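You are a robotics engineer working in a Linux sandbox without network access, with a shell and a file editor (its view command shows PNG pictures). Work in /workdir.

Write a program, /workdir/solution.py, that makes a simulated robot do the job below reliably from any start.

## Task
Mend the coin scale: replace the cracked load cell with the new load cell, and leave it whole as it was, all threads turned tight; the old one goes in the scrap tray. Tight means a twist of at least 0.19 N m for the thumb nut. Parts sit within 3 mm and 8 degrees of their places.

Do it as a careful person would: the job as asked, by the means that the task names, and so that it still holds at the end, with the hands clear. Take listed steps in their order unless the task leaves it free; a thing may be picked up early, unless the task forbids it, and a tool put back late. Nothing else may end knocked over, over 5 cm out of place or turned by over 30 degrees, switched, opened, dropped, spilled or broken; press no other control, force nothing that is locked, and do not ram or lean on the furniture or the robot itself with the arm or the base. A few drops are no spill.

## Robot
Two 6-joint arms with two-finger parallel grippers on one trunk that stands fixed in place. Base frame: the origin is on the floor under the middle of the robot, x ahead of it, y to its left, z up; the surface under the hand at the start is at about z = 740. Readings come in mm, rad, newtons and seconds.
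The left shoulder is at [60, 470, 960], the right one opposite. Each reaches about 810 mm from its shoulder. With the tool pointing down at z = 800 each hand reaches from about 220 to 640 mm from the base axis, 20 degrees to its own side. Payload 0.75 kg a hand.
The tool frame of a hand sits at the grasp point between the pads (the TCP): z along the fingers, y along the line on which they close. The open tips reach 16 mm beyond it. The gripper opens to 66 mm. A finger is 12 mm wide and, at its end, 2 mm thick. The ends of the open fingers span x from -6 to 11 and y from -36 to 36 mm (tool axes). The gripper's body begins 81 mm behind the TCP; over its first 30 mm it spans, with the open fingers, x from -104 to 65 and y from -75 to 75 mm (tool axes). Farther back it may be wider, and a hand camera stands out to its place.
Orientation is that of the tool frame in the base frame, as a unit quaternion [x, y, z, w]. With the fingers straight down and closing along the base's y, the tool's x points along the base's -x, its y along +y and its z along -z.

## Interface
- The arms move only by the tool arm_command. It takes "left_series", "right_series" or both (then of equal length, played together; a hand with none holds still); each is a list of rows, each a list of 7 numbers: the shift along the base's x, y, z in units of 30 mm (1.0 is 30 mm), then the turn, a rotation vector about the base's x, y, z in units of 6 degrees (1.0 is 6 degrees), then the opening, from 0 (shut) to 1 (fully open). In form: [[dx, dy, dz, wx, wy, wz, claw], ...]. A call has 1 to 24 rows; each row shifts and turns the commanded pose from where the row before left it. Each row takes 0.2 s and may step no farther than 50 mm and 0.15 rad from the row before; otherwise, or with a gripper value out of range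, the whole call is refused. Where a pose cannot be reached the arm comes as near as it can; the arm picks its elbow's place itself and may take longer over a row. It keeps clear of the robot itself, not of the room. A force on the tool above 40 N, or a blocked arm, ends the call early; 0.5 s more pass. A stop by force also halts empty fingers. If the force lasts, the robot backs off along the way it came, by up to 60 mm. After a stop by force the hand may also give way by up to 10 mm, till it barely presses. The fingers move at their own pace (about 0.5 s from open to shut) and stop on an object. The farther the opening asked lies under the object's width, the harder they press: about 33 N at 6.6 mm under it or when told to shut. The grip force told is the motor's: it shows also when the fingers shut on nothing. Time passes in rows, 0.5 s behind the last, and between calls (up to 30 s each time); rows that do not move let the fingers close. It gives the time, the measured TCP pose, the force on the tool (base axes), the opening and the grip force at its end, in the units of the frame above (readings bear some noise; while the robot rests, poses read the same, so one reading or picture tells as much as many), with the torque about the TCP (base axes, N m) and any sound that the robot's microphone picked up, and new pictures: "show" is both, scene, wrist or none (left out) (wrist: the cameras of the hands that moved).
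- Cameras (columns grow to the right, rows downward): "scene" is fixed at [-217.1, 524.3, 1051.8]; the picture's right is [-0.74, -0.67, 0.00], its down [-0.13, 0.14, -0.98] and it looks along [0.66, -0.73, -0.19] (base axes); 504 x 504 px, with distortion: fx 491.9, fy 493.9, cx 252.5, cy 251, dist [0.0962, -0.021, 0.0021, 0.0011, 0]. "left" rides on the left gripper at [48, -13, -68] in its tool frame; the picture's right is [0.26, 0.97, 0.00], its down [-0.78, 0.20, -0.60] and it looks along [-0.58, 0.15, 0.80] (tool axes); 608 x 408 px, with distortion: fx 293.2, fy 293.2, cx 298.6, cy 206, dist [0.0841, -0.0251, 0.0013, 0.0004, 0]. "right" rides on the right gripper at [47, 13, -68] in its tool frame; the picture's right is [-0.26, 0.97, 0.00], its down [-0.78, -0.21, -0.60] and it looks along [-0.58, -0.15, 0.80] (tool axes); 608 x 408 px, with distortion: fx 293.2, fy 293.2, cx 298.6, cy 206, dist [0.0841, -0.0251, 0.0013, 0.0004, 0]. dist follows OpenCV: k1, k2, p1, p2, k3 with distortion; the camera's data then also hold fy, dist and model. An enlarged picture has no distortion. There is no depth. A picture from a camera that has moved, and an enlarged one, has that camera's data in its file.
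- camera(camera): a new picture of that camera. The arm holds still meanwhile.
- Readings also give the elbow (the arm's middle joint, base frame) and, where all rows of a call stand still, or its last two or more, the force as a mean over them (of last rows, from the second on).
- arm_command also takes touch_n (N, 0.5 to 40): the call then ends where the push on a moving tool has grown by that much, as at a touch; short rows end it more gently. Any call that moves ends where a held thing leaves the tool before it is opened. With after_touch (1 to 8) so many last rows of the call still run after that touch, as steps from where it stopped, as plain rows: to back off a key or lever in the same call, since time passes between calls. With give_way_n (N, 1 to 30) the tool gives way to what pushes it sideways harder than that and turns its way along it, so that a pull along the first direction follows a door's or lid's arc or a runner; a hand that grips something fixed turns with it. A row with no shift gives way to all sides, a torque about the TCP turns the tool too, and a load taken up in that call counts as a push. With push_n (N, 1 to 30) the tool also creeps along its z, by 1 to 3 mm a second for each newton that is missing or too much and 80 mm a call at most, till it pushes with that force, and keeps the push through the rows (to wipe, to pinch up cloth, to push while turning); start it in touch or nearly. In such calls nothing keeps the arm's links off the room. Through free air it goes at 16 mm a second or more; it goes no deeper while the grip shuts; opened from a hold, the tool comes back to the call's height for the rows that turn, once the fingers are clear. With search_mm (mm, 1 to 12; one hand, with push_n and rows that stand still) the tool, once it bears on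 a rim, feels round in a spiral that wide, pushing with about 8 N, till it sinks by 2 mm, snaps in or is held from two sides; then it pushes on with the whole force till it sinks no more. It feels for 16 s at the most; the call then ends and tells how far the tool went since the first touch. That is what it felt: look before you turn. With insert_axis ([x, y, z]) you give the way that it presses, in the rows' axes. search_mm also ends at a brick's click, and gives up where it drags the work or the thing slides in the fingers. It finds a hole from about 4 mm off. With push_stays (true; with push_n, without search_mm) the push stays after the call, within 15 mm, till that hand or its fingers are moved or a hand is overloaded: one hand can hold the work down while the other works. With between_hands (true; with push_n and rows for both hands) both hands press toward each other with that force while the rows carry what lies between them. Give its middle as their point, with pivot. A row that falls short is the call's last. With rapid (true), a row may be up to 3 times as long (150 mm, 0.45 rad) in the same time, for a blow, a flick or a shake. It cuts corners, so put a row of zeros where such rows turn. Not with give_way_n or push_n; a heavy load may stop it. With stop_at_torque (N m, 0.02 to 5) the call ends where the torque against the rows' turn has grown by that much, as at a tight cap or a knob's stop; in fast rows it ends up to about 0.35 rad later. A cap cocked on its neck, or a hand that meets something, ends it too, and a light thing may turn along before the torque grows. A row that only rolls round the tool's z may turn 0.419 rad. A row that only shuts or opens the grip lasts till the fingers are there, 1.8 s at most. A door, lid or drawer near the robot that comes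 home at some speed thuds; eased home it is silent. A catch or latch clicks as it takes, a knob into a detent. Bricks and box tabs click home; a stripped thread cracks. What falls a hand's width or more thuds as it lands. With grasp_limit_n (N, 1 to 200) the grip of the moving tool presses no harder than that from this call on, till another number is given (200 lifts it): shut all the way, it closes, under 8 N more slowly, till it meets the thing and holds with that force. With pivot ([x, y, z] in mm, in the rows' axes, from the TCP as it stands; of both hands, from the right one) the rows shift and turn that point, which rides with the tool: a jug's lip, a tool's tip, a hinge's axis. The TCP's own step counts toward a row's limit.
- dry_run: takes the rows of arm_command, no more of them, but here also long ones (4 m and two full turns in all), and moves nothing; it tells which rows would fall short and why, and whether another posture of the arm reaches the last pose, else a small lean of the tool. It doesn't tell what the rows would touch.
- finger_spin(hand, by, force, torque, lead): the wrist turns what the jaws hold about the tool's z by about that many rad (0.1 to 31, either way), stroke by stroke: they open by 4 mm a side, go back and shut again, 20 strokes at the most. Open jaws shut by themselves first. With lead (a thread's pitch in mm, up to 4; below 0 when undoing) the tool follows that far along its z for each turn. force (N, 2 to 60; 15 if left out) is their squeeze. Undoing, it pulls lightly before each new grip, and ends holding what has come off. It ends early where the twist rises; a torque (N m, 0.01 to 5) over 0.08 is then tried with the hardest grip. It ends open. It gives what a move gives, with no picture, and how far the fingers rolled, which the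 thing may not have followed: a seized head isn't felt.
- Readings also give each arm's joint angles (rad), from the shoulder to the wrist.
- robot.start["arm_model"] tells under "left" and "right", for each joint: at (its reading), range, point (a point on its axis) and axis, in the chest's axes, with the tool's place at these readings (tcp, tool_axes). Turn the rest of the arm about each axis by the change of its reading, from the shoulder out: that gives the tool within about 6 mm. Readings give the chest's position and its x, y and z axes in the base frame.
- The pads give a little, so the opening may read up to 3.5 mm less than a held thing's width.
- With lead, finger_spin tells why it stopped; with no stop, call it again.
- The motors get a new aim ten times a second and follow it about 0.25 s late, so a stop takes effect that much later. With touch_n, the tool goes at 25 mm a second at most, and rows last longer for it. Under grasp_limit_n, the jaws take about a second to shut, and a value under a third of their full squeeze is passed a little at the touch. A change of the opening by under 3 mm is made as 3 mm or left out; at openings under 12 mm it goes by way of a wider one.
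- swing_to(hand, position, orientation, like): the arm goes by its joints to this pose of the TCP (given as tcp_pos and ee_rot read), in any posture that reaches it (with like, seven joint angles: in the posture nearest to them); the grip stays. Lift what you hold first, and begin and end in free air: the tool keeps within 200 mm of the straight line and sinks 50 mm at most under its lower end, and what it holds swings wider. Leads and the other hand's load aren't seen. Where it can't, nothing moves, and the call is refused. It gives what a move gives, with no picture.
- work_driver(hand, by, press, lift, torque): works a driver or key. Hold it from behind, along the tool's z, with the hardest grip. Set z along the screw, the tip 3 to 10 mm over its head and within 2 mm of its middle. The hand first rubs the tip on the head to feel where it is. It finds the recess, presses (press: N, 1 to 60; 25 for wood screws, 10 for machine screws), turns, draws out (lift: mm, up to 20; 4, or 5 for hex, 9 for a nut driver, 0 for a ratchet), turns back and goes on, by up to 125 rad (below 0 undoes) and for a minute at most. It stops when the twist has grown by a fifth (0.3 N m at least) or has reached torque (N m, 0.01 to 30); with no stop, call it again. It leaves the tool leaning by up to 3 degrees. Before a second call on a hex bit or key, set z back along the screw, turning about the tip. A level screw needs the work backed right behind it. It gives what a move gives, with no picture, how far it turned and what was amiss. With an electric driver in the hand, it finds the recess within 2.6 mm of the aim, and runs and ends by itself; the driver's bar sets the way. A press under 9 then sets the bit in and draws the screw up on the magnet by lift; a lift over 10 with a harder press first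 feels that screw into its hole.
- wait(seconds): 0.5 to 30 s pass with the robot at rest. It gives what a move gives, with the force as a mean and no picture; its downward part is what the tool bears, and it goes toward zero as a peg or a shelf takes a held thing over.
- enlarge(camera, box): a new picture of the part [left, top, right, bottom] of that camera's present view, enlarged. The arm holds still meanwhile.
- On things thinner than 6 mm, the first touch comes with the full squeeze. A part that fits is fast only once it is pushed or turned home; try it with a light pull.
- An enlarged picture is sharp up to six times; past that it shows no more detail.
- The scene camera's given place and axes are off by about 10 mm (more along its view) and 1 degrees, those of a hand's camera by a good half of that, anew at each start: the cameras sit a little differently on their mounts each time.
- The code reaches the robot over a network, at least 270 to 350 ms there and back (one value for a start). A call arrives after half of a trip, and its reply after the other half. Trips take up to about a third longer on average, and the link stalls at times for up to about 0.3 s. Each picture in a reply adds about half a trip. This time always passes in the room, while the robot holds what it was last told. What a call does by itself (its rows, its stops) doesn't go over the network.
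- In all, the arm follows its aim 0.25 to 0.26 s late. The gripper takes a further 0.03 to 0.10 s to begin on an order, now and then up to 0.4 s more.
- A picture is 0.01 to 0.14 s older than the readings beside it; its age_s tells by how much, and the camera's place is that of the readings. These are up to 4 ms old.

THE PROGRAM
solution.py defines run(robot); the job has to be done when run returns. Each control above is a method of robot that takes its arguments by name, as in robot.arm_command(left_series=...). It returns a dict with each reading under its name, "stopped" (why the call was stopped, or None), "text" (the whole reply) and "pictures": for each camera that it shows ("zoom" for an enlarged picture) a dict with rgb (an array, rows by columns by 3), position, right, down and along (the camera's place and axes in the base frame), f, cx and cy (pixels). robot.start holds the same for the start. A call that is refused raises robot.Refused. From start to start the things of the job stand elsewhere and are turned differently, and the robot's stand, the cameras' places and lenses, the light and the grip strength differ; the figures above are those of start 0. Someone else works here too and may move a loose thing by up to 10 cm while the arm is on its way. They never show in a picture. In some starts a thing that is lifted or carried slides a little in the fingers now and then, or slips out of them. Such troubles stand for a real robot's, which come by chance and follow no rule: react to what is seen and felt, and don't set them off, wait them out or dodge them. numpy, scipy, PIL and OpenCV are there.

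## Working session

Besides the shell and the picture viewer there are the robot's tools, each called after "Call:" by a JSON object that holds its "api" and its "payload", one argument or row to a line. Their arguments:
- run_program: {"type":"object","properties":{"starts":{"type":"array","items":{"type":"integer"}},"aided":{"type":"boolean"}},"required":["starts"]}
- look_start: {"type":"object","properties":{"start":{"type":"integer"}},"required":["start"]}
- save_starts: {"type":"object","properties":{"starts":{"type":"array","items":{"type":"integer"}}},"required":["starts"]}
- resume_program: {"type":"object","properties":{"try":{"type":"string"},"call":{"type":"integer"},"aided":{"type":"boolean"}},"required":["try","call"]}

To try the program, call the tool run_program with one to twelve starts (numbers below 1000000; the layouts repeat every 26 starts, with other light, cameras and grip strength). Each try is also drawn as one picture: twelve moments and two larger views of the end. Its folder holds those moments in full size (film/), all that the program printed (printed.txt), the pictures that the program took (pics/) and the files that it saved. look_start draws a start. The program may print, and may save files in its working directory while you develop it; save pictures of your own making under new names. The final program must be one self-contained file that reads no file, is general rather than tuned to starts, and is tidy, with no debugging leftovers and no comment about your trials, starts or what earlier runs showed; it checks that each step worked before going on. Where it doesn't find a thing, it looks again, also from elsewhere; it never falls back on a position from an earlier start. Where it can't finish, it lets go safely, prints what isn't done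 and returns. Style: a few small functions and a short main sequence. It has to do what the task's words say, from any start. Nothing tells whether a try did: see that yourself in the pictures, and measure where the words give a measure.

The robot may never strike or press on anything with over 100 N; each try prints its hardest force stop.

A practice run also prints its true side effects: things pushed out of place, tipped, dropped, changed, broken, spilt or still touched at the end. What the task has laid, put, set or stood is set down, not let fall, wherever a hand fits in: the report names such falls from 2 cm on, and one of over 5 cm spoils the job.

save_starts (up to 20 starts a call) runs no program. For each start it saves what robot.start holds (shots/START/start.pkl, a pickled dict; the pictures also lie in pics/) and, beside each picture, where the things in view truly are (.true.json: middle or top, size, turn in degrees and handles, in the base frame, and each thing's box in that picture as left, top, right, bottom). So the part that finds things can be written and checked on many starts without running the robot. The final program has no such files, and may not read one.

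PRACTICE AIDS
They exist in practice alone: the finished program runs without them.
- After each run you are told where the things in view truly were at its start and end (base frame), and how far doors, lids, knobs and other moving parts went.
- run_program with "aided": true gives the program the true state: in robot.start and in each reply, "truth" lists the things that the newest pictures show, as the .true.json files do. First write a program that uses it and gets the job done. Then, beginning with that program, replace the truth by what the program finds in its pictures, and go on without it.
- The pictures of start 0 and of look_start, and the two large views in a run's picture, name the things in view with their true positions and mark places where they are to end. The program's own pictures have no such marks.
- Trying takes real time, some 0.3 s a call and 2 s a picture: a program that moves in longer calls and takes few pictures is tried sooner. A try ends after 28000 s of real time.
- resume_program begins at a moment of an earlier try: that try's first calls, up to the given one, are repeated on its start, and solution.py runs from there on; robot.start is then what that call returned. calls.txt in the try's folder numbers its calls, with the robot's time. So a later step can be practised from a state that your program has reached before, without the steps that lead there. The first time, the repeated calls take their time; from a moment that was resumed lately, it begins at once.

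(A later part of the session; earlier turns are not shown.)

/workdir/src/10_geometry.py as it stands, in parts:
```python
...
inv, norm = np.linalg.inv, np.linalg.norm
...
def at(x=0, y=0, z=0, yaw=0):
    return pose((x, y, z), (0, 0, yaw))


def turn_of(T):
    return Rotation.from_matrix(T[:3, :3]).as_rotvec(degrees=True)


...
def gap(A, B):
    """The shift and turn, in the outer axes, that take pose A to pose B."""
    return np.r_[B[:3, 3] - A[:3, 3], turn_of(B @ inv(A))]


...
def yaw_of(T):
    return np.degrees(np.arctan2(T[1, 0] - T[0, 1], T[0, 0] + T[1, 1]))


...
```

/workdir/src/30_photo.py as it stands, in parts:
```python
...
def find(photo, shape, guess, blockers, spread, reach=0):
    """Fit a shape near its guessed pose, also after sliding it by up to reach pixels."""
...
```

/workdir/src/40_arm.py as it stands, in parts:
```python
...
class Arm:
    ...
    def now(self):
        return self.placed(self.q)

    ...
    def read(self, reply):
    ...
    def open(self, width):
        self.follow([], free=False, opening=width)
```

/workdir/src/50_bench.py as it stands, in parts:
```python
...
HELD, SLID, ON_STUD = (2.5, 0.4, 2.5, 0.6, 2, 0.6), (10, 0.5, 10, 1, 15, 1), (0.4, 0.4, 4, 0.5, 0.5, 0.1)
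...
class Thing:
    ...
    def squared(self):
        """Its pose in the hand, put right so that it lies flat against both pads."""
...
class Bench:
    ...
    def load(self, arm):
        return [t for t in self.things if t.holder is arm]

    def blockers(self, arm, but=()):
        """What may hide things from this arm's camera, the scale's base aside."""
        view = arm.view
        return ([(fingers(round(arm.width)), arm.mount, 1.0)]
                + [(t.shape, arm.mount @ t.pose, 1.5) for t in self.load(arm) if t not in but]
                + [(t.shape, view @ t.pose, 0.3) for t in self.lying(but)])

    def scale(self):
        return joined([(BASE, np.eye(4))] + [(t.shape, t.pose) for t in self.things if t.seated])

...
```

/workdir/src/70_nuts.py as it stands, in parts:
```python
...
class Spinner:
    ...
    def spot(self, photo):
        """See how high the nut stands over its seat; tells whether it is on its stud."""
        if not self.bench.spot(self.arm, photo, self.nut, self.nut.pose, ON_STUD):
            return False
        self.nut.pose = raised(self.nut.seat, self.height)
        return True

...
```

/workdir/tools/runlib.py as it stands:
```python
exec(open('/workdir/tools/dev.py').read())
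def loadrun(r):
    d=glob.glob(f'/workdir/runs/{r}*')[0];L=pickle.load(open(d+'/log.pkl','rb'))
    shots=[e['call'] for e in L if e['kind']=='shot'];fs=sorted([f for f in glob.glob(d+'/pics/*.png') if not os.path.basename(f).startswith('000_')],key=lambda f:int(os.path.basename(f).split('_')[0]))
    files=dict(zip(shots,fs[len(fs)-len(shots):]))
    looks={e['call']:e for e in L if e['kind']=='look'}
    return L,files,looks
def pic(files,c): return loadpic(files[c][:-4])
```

```bash
cd /workdir; cat > tmp/v1.py <<'E'
exec(open('/workdir/tools/runlib.py').read())
import types
def s6(T): return np.r_[T[:3,3],turn_of(at(yaw=-yaw_of(T))@T)[:2],yaw_of(T)]
L,files,looks=loadrun('018_start13')
b=Bench(types.SimpleNamespace(start=pickle.load(open('shots/13/start.pkl','rb'))))
class A: pass
for c,e in sorted(looks.items()):
    if c<44 or 80<c<140 or 160<c<215: continue
    a=A();a.view=e['view'];a.mount=e['mount'];a.width=e['width'];a.now=inv(e['view'])@e['mount']
    for t,(n,P,h,s) in zip(b.things,e['things']): t.pose=P;t.holder=a if h==e['hand'] else None;t.seated=s;t.lost=P is None
    ph=pic(files,c)
    T,share,cov=find(ph,b.scale(),a.view,b.blockers(a,[t for t in b.things if t.seated]),np.array([5,5,5,2,2,2.]),20)
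    out='%d scale %.2f %s sd %s'%(c,share,gap(a.now,inv(T)@a.mount),3*np.sqrt(np.diag(cov))[3:]) if share else '%d'%c
    for t in b.load(a):
        g=t.squared();ok=b.spot(a,ph,t,g,HELD,12);out+=' | %s %s moved %s at %s'%(t.name[-5:],ok,gap(g,t.pose),s6(a.now@t.pose)[3:])
    print(out)
E
python3 tmp/v1.py | cut -c1-230
```

```text
45 scale 0.76 [ 0.12 -0.05  0.05 -0.03  0.11 -0.01] sd [0.12 0.11 0.13]
47 scale 0.71 [-0.03  0.18 -0.23  0.11  0.02  0.11] sd [0.12 0.1  0.13]
52 scale 0.84 [ 0.12  0.09 -0.02 -0.06  0.03  0.03] sd [0.81 0.89 0.48] | scoop True moved [-0.65  0.27 -0.02 -0.33 -0.26 -0.02] at [-0.42  0.52  0.07]
54 scale 0.72 [-0.18  0.19 -0.43  0.05 -0.1  -0.05] sd [0.19 0.28 0.25] | scoop True moved [ 0.22  0.53 -0.16 -0.88  0.18  0.02] at [-0.49  0.54 -0.3 ]
59 scale 0.74 [ 0.    0.25  0.07 -0.04 -0.23  0.02] sd [0.2  0.28 0.26]
64 scale 0.76 [ 0.19 -0.08 -0.17  0.1   0.11  0.08] sd [0.14 0.11 0.08]
66 scale 0.75 [-1.93  1.3  -2.68  0.46  0.7   0.01] sd [0.12 0.09 0.08]
70 scale 0.77 [ 0.    0.07 -0.1  -0.   -0.01  0.02] sd [0.27 0.34 0.27] | rrier True moved [ 0.27 -0.09 -0.05  0.85 -0.19 -0.17] at [ 0.7  -0.33 -0.04]
72 | rrier True moved [ 0.11 -0.02 -1.2   0.41  0.06 -0.24] at [-0.05 -0.55 -0.25]
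77
142 scale 0.78 [-0.04  0.03 -0.17 -0.08 -0.05 -0.02] sd [0.11 0.13 0.09]
145 scale 0.78 [-0.02 -0.15  0.01  0.11  0.02 -0.03] sd [0.18 0.2  0.1 ]
147 scale 0.78 [-0.02 -0.07  0.01  0.06 -0.02 -0.03] sd [0.17 0.2  0.09]
151 scale 0.79 [-0.13 -0.1   0.1   0.05 -0.05 -0.04] sd [0.21 0.21 0.11] | b nut True moved [ 1.71 -0.37 -2.09  0.96  6.9  -0.09] at [-1.31  6.98 -0.4 ]
153 scale 0.72 [-0.08 -0.11  0.09  0.02  0.01  0.03] sd [5.69 5.51 2.52] | b nut True moved [-0.49 -0.13  0.83  0.57  0.14 -0.15] at [4.56 0.22 0.11]
158 scale 0.75 [-0.5   0.22  1.17  0.23  0.08  0.2 ] sd [4.25 4.92 2.15]
216 scale 0.78 [ 0.06  0.01  0.16 -0.02 -0.02 -0.07] sd [0.1  0.17 0.1 ]
219 scale 0.78 [-0.07 -0.02 -0.09 -0.03 -0.22 -0.11] sd [0.22 0.33 0.16]
221 scale 0.78 [-0.02  0.04 -0.05 -0.1  -0.18 -0.06] sd [0.2  0.36 0.14]
225 scale 0.78 [ 0.25  0.04 -0.24 -0.13  0.15 -0.07] sd [0.19 1.45 0.13] | b nut True moved [-0.25  0.3  -0.12  0.08 -0.83  0.1 ] at [-4.82  6.5  -3.97]
227 scale 0.76 [ 4.26 -3.61 -6.88 -0.27  1.01 -0.24] sd [3.97 3.75 1.96] | b nut True moved [ 0.42 -0.02 -1.12 -0.13 -0.22  0.04] at [-4.25 -0.16 -0.28]
232 scale 0.77 [ 0.66 -0.75 -0.6   0.02  0.02 -0.16] sd [3.86 3.67 1.57]
234 scale 0.75 [ 0.09  0.06 -0.25 -0.1   0.22  0.01] sd [0.13 0.22 0.08]
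236 scale 0.73 [ 0.07 -0.1   0.13 -0.1  -0.05 -0.06] sd [0.13 0.21 0.08]
240 scale 0.79 [ 0.67  0.51 -0.75 -0.69  0.5  -0.24] sd [0.42 0.39 0.21] | plate True moved [ 1.1  -0.04  1.31 -0.37  0.33 -0.03] at [ 0.73  0.78 -0.15]
242 | plate True moved [ 0.04 -0.03 -0.23 -0.75 -0.05  0.07] at [-0.1   0.02 -0.04]
247
250 scale 0.73 [-0.17  0.18 -0.02 -0.27 -0.2   0.01] sd [0.26 0.13 0.14]
252 scale 0.73 [-0.12  0.1   0.15 -0.37 -0.28 -0.04] sd [0.21 0.12 0.12]
256 scale 0.81 [-1.42  0.78 -0.39 -0.98 -1.18 -0.12] sd [0.73 0.39 0.37] |  cell True moved [-0.37  0.6   1.22 -1.22 -0.64  0.16] at [ 1.24  2.25 -0.42]
259 scale 0.77 [ 1.21 -0.35  1.33 -0.15  0.16  0.18] sd [4.61 5.7  3.89] |  cell True moved [-0.11 -0.28 -0.56  0.73 -0.04 -0.1 ] at [   0.19   -5.25 -179.61]
264 scale 0.84 [ 1.86 -0.49 -2.88  0.26 -0.28  0.1 ] sd [2.49 1.23 1.95]
270 scale 0.84 [ 1.44  0.47 -3.54 -0.14 -0.38 -0.13] sd [2.21 5.58 1.54]
273 scale 0.79 [ 1.26 -0.62 -2.55  0.45 -0.19  0.09] sd [4.77 5.66 2.45]
277 scale 0.79 [ 0.2   0.12  0.17  0.03  0.03 -0.06] sd [5.24 5.8  2.95] |  cell True moved [-0.3   0.3  -0.53 -2.14  0.02 -0.39] at [   0.07    1.27 -178.91]
279 |  cell True moved [-0.22  0.24  0.46 -1.85 -0.51 -0.35] at [  -0.48    0.6  -179.76]
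284
290 scale 0.75 [-0.7  -0.38  0.1   0.09 -0.16  0.11] sd [0.18 0.3  0.17]
293 scale 0.73 [-0.15 -0.23 -0.33 -0.09 -0.15 -0.01] sd [0.17 0.22 0.18]
```

```bash
cd /workdir; ls; wc -l src/*.py dev/*.py exp/e10.py; ls runs 2>/dev/null | tail; cat exp/e10.py | cut -c1-200 | head -120
```

```text
dev
exp
old
pics
runs
shots
solution.py
src
start0
tmp
tools
  155 src/10_geometry.py
   39 src/20_models.py
  181 src/30_photo.py
  204 src/40_arm.py
  218 src/50_bench.py
  279 src/60_skills.py
  123 src/70_nuts.py
   36 src/80_main.py
   85 dev/log.py
   17 exp/e10.py
 1337 total
012_start13
013_start13
014_start13
015_start13
016_start13
017_start13
018_start0
018_start13
018_start2
018_start6
@harness
def run(robot):
    b=Bench(robot)
    if robot.start['clock']>1:
        restore(b,BLOB)
        for a in b.arms: a.read(robot.start)
    else:
        survey(b);snapshot(b,'surveyed')
        for t in (b.scoop,b.carrier): put_aside(b,t);snapshot(b,t.name.split()[-1])
        for k,t in enumerate(b.nuts): unscrew(b,t);snapshot(b,'nut%d'%k)
        put_aside(b,b.plate);snapshot(b,'plate')
        scrap(b,b.old);snapshot(b,'old')
    refit(b,b.new);snapshot(b,'new')
    refit(b,b.plate);snapshot(b,'plate2')
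    for k,t in enumerate(b.nuts[::-1]): screw_on(b,t);snapshot(b,'tight%d'%k)
    for t in (b.carrier,b.scoop): refit(b,t);snapshot(b,t.name.split()[-1]+'2')
    for a in b.arms: rest(a)
```

```bash
cd /workdir; cat src/10_geometry.py src/20_models.py
```

```text
import copy
from functools import lru_cache
from itertools import product

import cv2
import numpy as np
from scipy.spatial import ConvexHull
from scipy.spatial.transform import Rotation

inv, norm = np.linalg.inv, np.linalg.norm


# ---------------------------------------------------------------- poses (4 x 4; mm, degrees)

def pose(shift=(0, 0, 0), turn=(0, 0, 0)):
    T = np.eye(4)
    T[:3, :3], T[:3, 3] = cv2.Rodrigues(np.radians(np.array(turn, float)))[0], shift
    return T


def at(x=0, y=0, z=0, yaw=0):
    return pose((x, y, z), (0, 0, yaw))


def turn_of(T):
    return Rotation.from_matrix(T[:3, :3]).as_rotvec(degrees=True)


def six(T):
    return np.r_[T[:3, 3], turn_of(T)]


def gap(A, B):
    """The shift and turn, in the outer axes, that take pose A to pose B."""
    return np.r_[B[:3, 3] - A[:3, 3], turn_of(B @ inv(A))]


def nudged(T, step):
    """The pose T after a shift, and a turn about its own origin, both in the outer axes."""
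    return pose(T[:3, 3] + step[:3], step[3:]) @ pose(-T[:3, 3]) @ T


def carry(T, points):
    return np.asarray(points, float) @ T[:3, :3].T + T[:3, 3]


def raised(T, height):
    return at(z=height) @ T


def yaw_of(T):
    return np.degrees(np.arctan2(T[1, 0] - T[0, 1], T[0, 0] + T[1, 1]))


def levelled(T):
    return at(*T[:3, 3], yaw_of(T))


def tilt_of(T):
    return np.degrees(np.arccos(np.clip(T[2, 2], -1, 1)))


# ---------------------------------------------------------------- shapes

def ring(x, y, z, half_x, half_y, radius=0, steps=6):
    """The outline of a level rectangle with round corners."""
    points = []
    for k, (sx, sy) in enumerate([(1, 1), (-1, 1), (-1, -1), (1, -1)]):
        for a in (k + np.linspace(0, 1, steps + 1 if radius else 1)) * np.pi / 2:
            points.append((x + sx * (half_x - radius) + radius * np.cos(a),
                           y + sy * (half_y - radius) + radius * np.sin(a), z))
    return np.array(points)


def circle(x, y, z, radius):
    return ring(x, y, z, radius, radius, radius, 8 if radius > 6 else 4)


def block(x, y, half_x, half_y, bottom, top, radius=0):
    return np.vstack([ring(x, y, z, half_x, half_y, radius) for z in (bottom, top)])


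def slab(x, y, half_x, half_y, bottom, top, radius):
    """A block with all its edges rounded."""
    rings = []
    for a in np.radians([0, 30, 60, 90]):
        out, rise = radius * np.cos(a) + 0.05, radius * (1 - np.sin(a))
        rings += [ring(x, y, z, half_x - radius + out, half_y - radius + out, out, 3)
                  for z in (bottom + rise, top - rise)]
    return np.vstack(rings)


def post(x, y, radius, bottom, top):
    return np.vstack([circle(x, y, z, radius) for z in (bottom, top)])


def pin(x, y, radius, bottom, top):
    """A post with a round tip."""
    return np.vstack([post(x, y, radius, bottom, top - radius), circle(x, y, top - 0.4 * radius, 0.8 * radius),
                      circle(x, y, top, 0.3 * radius)])


class Shape:
    """Convex solids and outlines drawn on them, as the edge points that a camera can see."""

    def __init__(self, solids, outlines=(), spacing=2.0, above=-np.inf):
        self.corners, self.planes, edges = [np.array(s, float) for s in solids], [], []
        for points in self.corners:
            hull = ConvexHull(points)
            self.planes.append(np.unique(hull.equations.round(5), axis=0))
            for i, j in ((i, j) for i, near in enumerate(hull.neighbors) for j in near if i < j):
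                n, m = hull.equations[[i, j], :3]
                if n @ m < 0.9995:
                    a, b = points[np.intersect1d(hull.simplices[i], hull.simplices[j])]
                    edges.append((a, b, n, m, n @ m < 0.8))
        for line, n in outlines:
            edges += [(a, b, n, n, True) for a, b in zip(line, np.roll(line, 1, 0)) if norm(a - b) > 1e-6]
        rows = []
        for a, b, n, m, sharp in edges:
            count = int(np.ceil(norm(b - a) / spacing))
            rows += [np.r_[a + (b - a) * (k + 0.5) / count, (b - a) / count, n, m, sharp] for k in range(count)]
        rows = np.array([row for row in rows if row[2] > above])
        self.points, self.steps, self.sharp = rows[:, :3], rows[:, 3:6], rows[:, 12] > 0
        self.normals = rows[:, 6:12].reshape(-1, 2, 3)

    def hides(self, eye, points, margin=-0.25):
        """Which points lie behind the solids, grown by margin, as seen from eye."""
        hidden = np.zeros(len(points), bool)
        for planes in self.planes:
            start = planes[:, :3] @ eye + planes[:, 3] - margin
            slope = (points - eye) @ planes[:, :3].T
            cut = -start / np.where(np.abs(slope) < 1e-9, 1e-9, slope)
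            enter = np.where(slope < 0, cut, 0).max(1).clip(0)
            hidden |= enter < np.where(slope >= 0, cut, 1).min(1).clip(None, 1)
        return hidden

    def holds(self, points, margin):
        """Whether any of the points lies in the solids, grown by margin."""
        return any(((points @ planes[:, :3].T + planes[:, 3]).max(1) < margin).any() for planes in self.planes)

    def seen_from(self, eye):
        facing = np.einsum('ijk,ik->ij', self.normals, eye - self.points) > 0
        index = np.flatnonzero(np.where(self.sharp, facing.any(1), facing[:, 0] != facing[:, 1]))
        return index[~self.hides(eye, self.points[index])]


def joined(placed):
    """One shape out of several (shape, pose)."""
    whole = copy.copy(placed[0][0])
    whole.planes = [planes @ inv(T) for shape, T in placed for planes in shape.planes]
    whole.points = np.vstack([carry(T, shape.points) for shape, T in placed])
    whole.steps = np.vstack([shape.steps @ T[:3, :3].T for shape, T in placed])
    whole.normals = np.vstack([shape.normals @ T[:3, :3].T for shape, T in placed])
    whole.sharp = np.concatenate([shape.sharp for shape, _ in placed])
    return whole
# ---------------------------------------------------------------- the things, in their own axes
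# The scale's axes start on the board under the middle of its base; y runs toward the clamp.

UP, DOWN = np.array([0, 0, 1.0]), pose(turn=(0, 180, 0))
STUD_X, STUD_Y, STUD_TOP = 28, 72, 68
ON_CELL, ON_CARRIER, IN_TRAY = at(0, -52, 22), at(z=11.9), at(z=4)
THREAD, PITCH = 6, 1

BASE = Shape([slab(0, 0, 68, 108.1, 3.3, 15.9, 3.8), slab(0, 71.9, 37.9, 21.9, 14, 28, 1.2),
              slab(-53.2, -33, 12.9, 64.9, 13, 24.6, 1.9), post(0, -25, 5.9, 15.9, 26.4)]
             + [block(s * 72.2, 0, 3.8, 64.5, 0, 4.4) for s in (-1, 1)]
             + [block(0, s * 112.4, 40.7, 3.6, 0, 4.4) for s in (-1, 1)]
             + [post(s * STUD_X, STUD_Y, 2.9, 28, STUD_TOP) for s in (-1, 1)]
             + [pin(0, STUD_Y + s * 12, 3, 28, 38) for s in (-1, 1)],
             [(ring(-53.2, -0.9, 24.9, 7.6, 24.9, 1.5), UP), (ring(0, STUD_Y, 28, 5.9, 5.9), UP)], above=5)
CELL = Shape([block(0, 0, 10.9, 64.85, 0, 22), block(0, -52, 5, 5, 22, 32.5)],
             [(circle(0, y, 22, 3.6), UP) for y in (33, 57)]
             + [(ring(0, 0, 22, 8, 15), UP), (ring(0, -30, 22, 9, 13), UP)])
PLATE = Shape([block(0, 0, 38.85, 13.85, 0.25, 8.7)], [(circle(s * STUD_X, 0, 8.7, 4), UP) for s in (-1, 1)])
NUT = Shape([post(0, 0, 12.9, 4.6, 12.3), post(0, 0, 6.8, 0, 4.6)], [(circle(0, 0, 12.3, 3.4), UP)])
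CARRIER = Shape([block(0, 0, 15, 29.95, 0, 18.6)])
SCOOP = Shape([np.vstack([block(0, 0, 28, 51.4, 12.9, 27.2, 10.3), ring(0, 0, 8.9, 26.1, 49.5, 8.4)]),
               block(0, 0, 16.5, 32.4, 0, 8.9)])
TRAY = Shape([block(0, 0, 50, 95, 0, 4)] + [block(s * 48.5, 0, 1.5, 90, 4, 30) for s in (-1, 1)]
             + [block(0, s * 93.5, 45, 1.5, 4, 30) for s in (-1, 1)], spacing=4)

FINGER = np.array([(-1.9, 0.25, 16.9), (8, 0.25, 16.9), (-1.9, 1.8, 16.9), (8, 1.8, 16.9),
                   (-20.6, 5.25, -36.3), (18.7, 5.25, -36.3), (-20.6, 24.6, -36.3), (18.7, 24.6, -36.3),
                   (-26, 7, -56), (26, 7, -51), (-26, 32, -56), (26, 32, -51)])
PALM = Shape([block(0, 0, 32, 75, -111, -78), block(-65, 0, 40, 35, -140, -81), block(50, 0, 16, 30, -90, -56)],
             spacing=8)
BEHIND = Shape([[(x, y, z) for x, z in ((110, -20), (310, 340), (500, 340), (500, -20)) for y in (-600, 600)]],
               spacing=200)


@lru_cache(maxsize=None)
def fingers(width, corners=len(FINGER)):
    """Both fingers in the tool's axes; the first eight corners are the wedges that the camera sees."""
    return Shape([(FINGER[:corners] + [0, width / 2, 0]) * [1, side, 1] for side in (1, -1)], above=-31)
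```

```bash
cd /workdir; cat src/30_photo.py src/40_arm.py
```

```text
# ---------------------------------------------------------------- finding a known shape in a picture

FAINT, PAD = 0.015, 90
# Tests on the logs of green over red, of green over blue, and of the brightness over the board's.
COLOURS = {'board': lambda a, b, c: np.hypot(a - 0.08, b - 0.27) < 0.11,
           'wood': lambda a, b, c: np.hypot(a + 0.27, b - 0.36) < 0.16,
           'green': lambda a, b, c: (a > 0.25) & (b > 0.08),
           'blue': lambda a, b, c: (a > 0.2) & (b < -0.15) & (c > -0.9),
           'brass': lambda a, b, c: (b > 0.45) & (a < -0.05),
           'red': lambda a, b, c: (a < -0.35) & (b < 0.25),
           'grey': lambda a, b, c: np.hypot(a, b) < 0.2,
           'black': lambda a, b, c: c < -0.35}


class Photo:
    """A picture; poses here are in the camera's axes (right, down, along)."""

    def __init__(self, picture):
        self.rgb = np.asarray(picture['rgb'])
        self.size = np.array(self.rgb.shape[1::-1])
        self.focus = np.array([picture['f'], picture.get('fy', picture['f'])])
        self.middle = np.array([picture['cx'], picture['cy']])
        self.dist = np.array(picture.get('dist', np.zeros(5)), float)
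        self.told = np.eye(4)
        self.told[:3] = np.column_stack([picture[k] for k in ('right', 'down', 'along', 'position')])
        self.told[:3, :3] = Rotation.from_matrix(self.told[:3, :3]).as_matrix()
        self.smooth = cv2.GaussianBlur(self.rgb.astype(np.float32), (0, 0), 0.8)
        level = cv2.GaussianBlur(self.smooth, (0, 0), 6) + 30
        gx, gy = (cv2.Sobel(self.smooth, cv2.CV_32F, *d, scale=1 / 8) / level for d in ((1, 0), (0, 1)))
        self.slopes = np.dstack([(gx * gx).mean(2), (gx * gy).mean(2), (gy * gy).mean(2)])
        red, green, blue = np.moveaxis(np.log(self.smooth + 12), 2, 0)
        self.tint, self.maps = np.dstack([green - red, green - blue, green]), {}
        board = np.hypot(green - red - 0.08, green - blue - 0.27) < 0.16
        self.tint -= np.median(self.tint[board], 0) - [0.08, 0.27, 0] if board.sum() > 5000 else [0, 0, 4.9]

    def colour(self, name):
        return COLOURS[name](*np.moveaxis(self.tint, 2, 0))

    def cover(self, blockers):
        """The pixels that these (shape, pose, margin) cover."""
        mask = np.zeros(self.rgb.shape[:2], np.uint8)
        for points in (carry(T, corners) for shape, T, _ in blockers for corners in shape.corners):
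            if points[:, 2].min() > 2:
                cv2.fillConvexPoly(mask, cv2.convexHull(self.project(points).astype(np.int32)), 1)
        return cv2.dilate(mask, np.ones((9, 9), np.uint8)) > 0

    def project(self, points):
        xy = points[:, :2] / points[:, 2:].clip(1)
        r2 = (xy ** 2).sum(1, keepdims=True).clip(None, 2)
        k1, k2, p1, p2 = self.dist[:4]
        xy = xy * (1 + k1 * r2 + k2 * r2 ** 2 + 2 * (xy @ [p2, p1]).clip(-1, 1)[:, None]) + r2 * [p2, p1]
        return xy * self.focus + self.middle

    def rays(self, pixels):
        K = np.array([[self.focus[0], 0, self.middle[0]], [0, self.focus[1], self.middle[1]], [0, 0, 1]])
        xy = cv2.undistortPoints(np.array(pixels, float).reshape(-1, 1, 2), K, self.dist).reshape(-1, 2)
        return np.c_[xy, np.ones(len(xy))]

    def inside(self, pixels, border=3):
        return ((pixels > border) & (pixels < self.size - 1 - border)).all(-1)

    @staticmethod
    def edginess(slopes, nx, ny):
        """The tone's slope across the direction (nx, ny), less that along it."""
        xx, xy, yy = np.moveaxis(slopes, -1, 0)
        across = (xx * nx * nx + 2 * xy * nx * ny + yy * ny * ny).clip(0)
        return (np.sqrt(across) - 1.5 * np.sqrt((xx + yy - across).clip(0))).clip(0)

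    def profile(self, pixels, normals, offsets):
        grid = (pixels[:, None] + normals[:, None] * offsets[:, None]).astype(np.float32)
        slopes = cv2.remap(self.slopes, grid[..., 0], grid[..., 1], cv2.INTER_CUBIC)
        return self.edginess(slopes, normals[:, :1], normals[:, 1:])

    def edge_maps(self, blur):
        """How near each pixel is to an edge, for twelve directions of the edge."""
        if blur not in self.maps:
            maps = []
            for a in np.arange(12) * np.pi / 12:
                e = self.edginess(self.slopes, np.cos(a), np.sin(a)).astype(np.float32) ** 2
                e = cv2.dilate(e / (e + FAINT ** 2), np.ones((3, 3)))
                maps.append(cv2.GaussianBlur(e, (0, 0), blur) - 0.6 * cv2.GaussianBlur(e, (0, 0), 3 * blur + 2))
            self.maps[blur] = np.pad(np.array(maps), ((0, 0), (PAD, PAD), (PAD, PAD)))
        return self.maps[blur]

    def outline(self, shape, T, blockers=()):
        """The shape's visible edge points, with their pixels, normals and weights."""
        index = shape.seen_from(inv(T)[:3, 3])
        points = carry(T, shape.points[index])
        pixels = self.project(points)
        keep = self.inside(pixels) & (points[:, 2] > 20)
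        for other, U, margin in blockers:
            keep[keep] = ~other.hides(inv(U)[:3, 3], carry(inv(U), points[keep]), margin)
        index, pixels = index[keep], pixels[keep]
        along = 10 * (self.project(carry(T, shape.points[index] + 0.1 * shape.steps[index])) - pixels)
        length = norm(along, axis=1) + 1e-9
        return shape.points[index], pixels, along[:, ::-1] * [1, -1] / length[:, None], (length / 4).clip(None, 1.5)


def scan(photo, shape, T, blockers, reach, blur=2):
    """Slide the shape's outline over the picture; gives the best score and that shift in pixels."""
    _, pixels, normals, weights = photo.outline(shape, T, blockers)
    if len(pixels) < 12:
        return 0, np.zeros(2)
    maps, reach = photo.edge_maps(blur), int(min(reach, PAD - 2)) // 2 * 2
    bins = np.round(np.arctan2(normals[:, 1], normals[:, 0]) * 12 / np.pi).astype(int) % 12
    total = np.zeros((reach + 1, reach + 1), np.float32)
    for (u, v), b, w in zip(np.round(pixels).astype(int) + PAD, bins, weights.astype(np.float32)):
        total += w * maps[b, v - reach:v + reach + 1:2, u - reach:u + reach + 1:2]
    v, u = np.unravel_index(total.argmax(), total.shape)
    return total.max() / (weights.sum() + 10), np.array([u, v]) * 2.0 - reach


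def edge_pull(photo, shape, T, outline, width):
    """Normal equations that draw the outline onto the edges within about width pixels of it."""
    points, pixels, normals, weights = outline
    offsets = np.arange(-np.ceil(2.5 * width + 1), np.ceil(2.5 * width + 1) + 0.1, 0.5)
    e = photo.profile(pixels, normals, offsets)
    before, here, after = e[:, :-2], e[:, 1:-1], e[:, 2:]
    where = offsets[1:-1] + 0.25 * (after - before) / (2 * here - before - after).clip(1e-6)
    likely = ((here > before) & (here >= after)) * here ** 2 / (here ** 2 + FAINT ** 2)
    likely = likely * np.sqrt(here / (here + 4 * FAINT)) * np.exp(-0.5 * (where / width).clip(-9, 9) ** 2)
    total = likely.sum(1)
    miss = (likely * where.clip(-99, 99)).sum(1) / (total + 1e-9)
    w = weights * total / (total + 0.1) / width ** 2
    moves = [T @ pose(d[:3], d[3:]) for d in 0.01 * np.eye(6)]
    J = np.column_stack([((photo.project(carry(M, points)) - pixels) * normals).sum(1) * 100 for M in moves])
    support = (weights * (total / (total + 0.1))).sum()
    return J.T @ (J * w[:, None]), J.T @ (w * miss), support / (weights.sum() + 5)


def settle(views, T, guess, spread, widths=(4, 3, 2, 2, 1.4, 1.4, 1, 1, 0.8, 0.8)):
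    """Fit one pose to views (photo, shape, blockers), held near guess by spread (own axes; mm, degrees).

    Gives the pose, the share of the outline that found an edge, and the pose's covariance."""
    prior = np.diag(1 / np.square(spread, dtype=float))
    outlines = None
    for k, width in enumerate(widths):
        if k % 3 == 0:
            outlines = [photo.outline(shape, T, blockers) for photo, shape, blockers in views]
        H, g, shares = prior.copy(), prior @ six(inv(T) @ guess), [0]
        for (photo, shape, _), (points, _, normals, weights) in zip(views, outlines):
            if len(points) > 5:
                outline = points, photo.project(carry(T, points)), normals, weights
                h, pull, share = edge_pull(photo, shape, T, outline, width)
                H, g, shares = H + h, g + pull, shares + [share]
        step = np.linalg.solve(H, g)
        T = T @ pose(step[:3], step[3:])
    return T, sum(shares) / len(views), inv(H)


def find(photo, shape, guess, blockers, spread, reach=0):
    """Fit a shape near its guessed pose, also after sliding it by up to reach pixels."""
    starts = [guess]
    if reach > 4:
        depth = carry(guess, shape.points)[:, 2].mean()
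        starts.append(pose(np.r_[scan(photo, shape, guess, blockers, reach)[1] * depth / photo.focus, 0]) @ guess)
    return max((settle([(photo, shape, blockers)], T, guess, spread) for T in starts), key=lambda fit: fit[1])


def blobs(mask, least):
    """The middles of the mask's largest patches."""
    mask = cv2.morphologyEx(mask.astype(np.uint8), cv2.MORPH_OPEN, np.ones((3, 3), np.uint8))
    _, _, stats, middles = cv2.connectedComponentsWithStats(mask)
    areas = stats[1:, cv2.CC_STAT_AREA]
    return [middles[k + 1] for k in np.argsort(-areas)[:6] if areas[k] >= least]


def hunt(photo, view, shape, anchor, pixels, blockers, spread):
    """Fits of an upright shape, turned any way, whose point anchor shows near one of the pixels."""
    camera, tries = inv(view), []
    for pixel in pixels:
        ray = camera[:3, :3] @ photo.rays([pixel])[0]
        if ray[2] < -0.3:
            depth = (anchor[2] - camera[2, 3]) / ray[2]
            for yaw in range(0, 360, 8):
                T = view @ at(*(camera[:2, 3] + depth * ray[:2]), 0, yaw) @ at(-anchor[0], -anchor[1])
                score, shift = scan(photo, shape, T, blockers, 26, 3)
                tries.append((score, pose(np.r_[shift * depth / photo.focus, 0]) @ T))
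    best = sorted(tries, key=lambda t: -t[0])[:6]
    widths = (8, 6, 4, 3, 2, 2, 1.4, 1, 1)
    return sorted((settle([(photo, shape, blockers)], T, T, spread, widths) for _, T in best), key=lambda fit: -fit[1])
# ---------------------------------------------------------------- an arm

JOINTS = [0, 1, 3, 4, 5, 6]
# By how much the soft joints yield to weight and to friction (rad; DROOP and DRAG for each mm of lever).
DROOP, DRAG = np.array([0, 5.3, 2.4, 0, 0, 0]) / 1e5, np.array([0, 2.5, 0.9, 0, 0, 0]) / 1e5
PLAY = np.array([5.2, 0, 3.4, 1.2, 0.3, 4.5]) / 1000
LASTING = np.r_[0.03, 0.015, 0.015, 0.05, 0.05, 0.05, 30, 30, 10, 0.4, 0.4, 5, 1.2, 1.2, 1.2, 0.4, 0.4, 0.4]
PASSING = np.r_[1, 1, 1, 0.25, 0.25, 0.25]
# What a move heeds of a pose, and the joints it uses: a fine one aims the fingertips with shoulder and wrist alone.
WHOLE = np.diag([1, 1, 1, 3, 3, 3.0]), np.ones(6)
FINE = (np.array([[1, 0, 0, 0, -0.35, 0], [0, 1, 0, 0.35, 0, 0], [0, 0, 1, 0, 0, 0], [0, 0, 0, 0, 0, 1]]),
        np.array([0, 1, 0, 1, 1, 1]))


class Trouble(Exception):
    """A step did not work."""


def skew(v):
    return np.array([[0, -v[2], v[1]], [v[2], 0, -v[0]], [-v[1], v[0], 0]])


class Arm:
    """An arm that learns its errors from pictures; its poses are the tool's, in the scale's axes.

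    The errors are the joints' offsets, those of the base and the tool, and a rest that fades with travel."""

    def __init__(self, robot, name):
        self.robot, self.name, self.side = robot, name, 1 if name == 'left' else -1
        model = robot.start['arm_model'][name]
        chest = pose(robot.start['chest position'])
        chest[:3, :3] = Rotation.from_matrix(np.transpose(robot.start['chest axes'])).as_matrix()
        self.zero, self.limits = np.array(model['at'])[JOINTS], np.array(model['range'])[JOINTS]
        self.pivots, axes = carry(chest, model['point'])[JOINTS], np.array(model['axis'])[JOINTS] @ chest[:3, :3].T
        self.axes = axes / norm(axes, axis=1, keepdims=True)
        self.home = chest @ pose(model['tcp'], Rotation.from_matrix(np.transpose(model['tool_axes'])).as_rotvec(True))
        self.base, self.errors, self.doubt = np.eye(4), np.zeros(24), np.diag(np.r_[LASTING, PASSING] ** 2)
        self.q, self.opening, self.unsure = self.zero, 66, 0.7
        self.sag, self.short, self.lag = np.zeros((3, 6))
        self.read(robot.start)
        self.aim, self.mount = self.aim_for(self.q), None

    def forward(self, q):
        """The tool's pose by the motors, and how it changes with each joint."""
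        T, axes, pivots = np.eye(4), [], []
        for axis, pivot, angle in zip(self.axes, self.pivots, np.degrees(q - self.zero)):
            axes.append(T[:3, :3] @ axis)
            pivots.append(carry(T, pivot))
            turn = pose(pivot, axis * angle)
            turn[:3, 3] -= turn[:3, :3] @ pivot
            T = T @ turn
        T = T @ self.home
        return T, np.vstack([np.cross(axes, T[:3, 3] - pivots).T, np.degrees(axes).T])

    def inverse(self, goal, q, mode=WHOLE):
        heed, use = mode
        for _ in range(25):
            T, J = self.forward(q)
            miss, J = heed @ gap(T, goal), heed @ J * use
            if norm(miss) < 0.01:
                break
            step = np.linalg.solve(J.T @ J + 5 * np.eye(6), J.T @ miss)
            q = q + step / max(1, np.abs(step[:5]).max() / 0.4)
            q[2] = max(q[2], 0.1)
        return np.r_[q[:5], (q[5] + np.pi) % (2 * np.pi) - np.pi]

    def placed(self, q, errors=None):
        offsets, base, tool, rest = (self.errors if errors is None else errors).reshape(4, 6)
        return nudged(pose(base[:3], base[3:]) @ self.base @ self.forward(q + offsets)[0] @ pose(tool[:3], tool[3:]), rest)

    def solve(self, goal, seed=None, mode=WHOLE):
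        offsets, base, tool, rest = self.errors.reshape(4, 6)
        goal = inv(pose(base[:3], base[3:]) @ self.base) @ nudged(goal, -rest) @ inv(pose(tool[:3], tool[3:]))
        return self.inverse(goal, (self.q if seed is None else seed) + offsets, mode) - offsets

    def strain(self, goal):
        """How near to the end of its reach the arm is at this pose: 0 is easy, inf is beyond it."""
        wrist = carry(inv(self.base), carry(goal, (0, 0, -200)))
        if norm(wrist - self.pivots[1]) > 640:
            return np.inf
        q = self.solve(goal)
        room = np.minimum(q - self.limits[:, 0], self.limits[:, 1] - q)
        if room[2] < 0.3 or room.min() < 0.12 or norm(gap(self.placed(q), goal)) > 0.5:
            return np.inf
        return max(0, 0.75 - room[2]) ** 2 * 20

    @property
    def now(self):
        return self.placed(self.q)

    @property
    def view(self):
        """Takes the scale's axes to the camera's."""
        return self.mount @ inv(self.now)

    def read(self, reply):
        told = pose(reply[self.name + '_tcp_pos'], Rotation.from_quat(reply[self.name + '_ee_rot']).as_rotvec(True))
        q = self.inverse(told, np.array(reply[self.name + '_joint angles'])[JOINTS])
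        fade = np.r_[np.ones(18), np.full(6, np.exp(-0.02 - norm(q - self.q) / 0.4))]
        self.errors = self.errors * fade
        self.doubt = self.doubt * np.outer(fade, fade) + np.diag(
            np.r_[LASTING * 0.003, PASSING] ** 2 * (1 - fade[-1] ** 2))
        self.q, self.reply, self.width = q, reply, reply[self.name + '_gripper_width']
        self.force, self.moment = (np.array(reply[self.name + k]) for k in ('_contact_force', '_moment'))

    def sensitivity(self):
        steps = np.diag(np.r_[LASTING, PASSING] / 100)
        return np.column_stack([gap(self.now, self.placed(self.q, self.errors + s)) / s.sum() for s in steps])

    def learn(self, seen, noise):
        """Take in a sighting of the tool's pose, with its covariance; one that is far off is refused."""
        H, miss = self.sensitivity(), gap(self.now, seen)
        spread = inv(H @ self.doubt @ H.T + noise)
        if miss @ spread @ miss > 50:
            self.doubt[18:, 18:] += np.diag(4 * PASSING ** 2)
            return False
        gain = self.doubt @ H.T @ spread
        self.errors, self.doubt = self.errors + gain @ miss, self.doubt - gain @ H @ self.doubt
        self.doubt = (self.doubt + self.doubt.T) / 2
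        return True

    def photo(self):
        return Photo(self.robot.camera(camera=self.name)['pictures'][self.name])

    def aim_for(self, q):
        """What to ask of the soft joints so that they come to rest at q."""
        lever = self.forward(q)[1][2]
        return q + DROOP * lever + self.lag * (PLAY + DRAG * np.abs(lever)) + self.sag + self.short

    def rows_to(self, q):
        aim = self.aim_for(q)
        step = gap(self.forward(self.aim)[0], self.forward(aim)[0])
        count = int(max(norm(step[:3]) / 48, norm(step[3:]) / 25)) + 1
        self.aim = aim
        return [[*(step[:3] / 30 / count), *(step[3:] / 6 / count), self.opening / 66]] * count

    def follow(self, path, free=True, opening=None, **options):
        """Open or shut the fingers, then run through these joint angles; gives the reason for a stop.

        Each joint is led by its friction; one that is to stand still is eased to where friction holds it best."""
        path, rows = np.array([self.q, *path]), []
        moves = (np.ptp(path, axis=0) > 0.001) & (opening is None)
        self.lag, self.short = self.lag * moves, self.short * moves
        if opening is not None:
            rows += self.rows_to(self.q)
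            self.opening = min(opening, 66)
            rows += self.rows_to(self.q)
        aims = [self.aim]
        for step, q in zip(np.diff(path, axis=0), path[1:]):
            self.lag, self.short = np.clip(self.lag + step / 0.002, -1, 1), self.short * np.exp(-np.abs(step) / 0.012)
            rows += self.rows_to(q)
            aims.append(self.aim)
        for part in np.array_split(np.array(rows), (len(rows) + 23) // 24):
            rapid = {'rapid': True} if norm(part[:, 3:6], axis=1).max() > 1.4 else {}
            reply = self.robot.arm_command(**{self.name + '_series': part.tolist()}, **rapid, **options)
            self.read(reply)
            if reply['stopped']:
                way, aims = (np.linspace([p[0], *p[:-1]], p, 20).reshape(-1, 6) for p in (path, aims))
                self.aim, self.unsure = aims[norm(way - self.q, axis=1).argmin()], 0.7
                return reply['stopped']
        if free:
            self.adapt((self.short + path[-1] - self.q) * (np.abs(self.lag) > 0.5))
        return None

    def adapt(self, missed):
        """Share out what the joints missed by: to the aim, which a stop leaves unsure, to the sag, to this move."""
        self.aim, missed = self.aim - self.unsure * missed, (1 - self.unsure) * missed
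        self.sag, self.short = np.clip(self.sag + 0.2 * missed, -0.04, 0.04), np.clip(0.8 * missed, -0.012, 0.012)
        self.unsure *= 0.6

    def line(self, start, goal, pace=30):
        """Joint angles along a straight line, with a soft start and end."""
        first = self.solve(start)
        last = self.solve(goal, first)
        turns = np.abs(last - first) @ [1, 0, 0, 1, 1, 0.4]
        count, path = int(1.4 * max(norm(gap(start, goal)[:3]) / pace, turns / 0.12)) + 1, []
        for t in (1 - np.cos(np.arange(1, count + 1) / count * np.pi)) / 2:
            q = first + t * (last - first)
            T = self.placed(q)
            T[:3, 3] = start[:3, 3] + t * (goal[:3, 3] - start[:3, 3])
            path.append(self.solve(T, q))
        return path

    def move(self, *goals, pace=30, **options):
        path = [q for a, b in zip((self.now,) + goals, goals) for q in self.line(a, b, pace)]
        return self.follow(path, **options)

    def press(self, goals):
        """Make a fine step to each of these poses, which the held thing may be kept from."""
        return self.follow([self.solve(goal, mode=FINE) for goal in goals], free=False)

    def trim(self, goal, within=1.0, height=2.0):
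        """Creep up on a pose in free air, sideways to within that much; tells whether it was there already."""
        for count in range(3):
            miss = FINE[0] @ gap(self.now, goal)
            fits = abs(miss[2]) < height
            if fits and norm(miss * [1, 1, 0, 0.8]) < within:
                return count == 0
            leaning = norm(gap(self.now, goal)[3:5]) > 1.5
            self.follow([self.solve(raised(goal, -miss[2] * fits), mode=WHOLE if leaning else FINE)])
        return False

    def open(self, width):
        self.follow([], free=False, opening=width)
```

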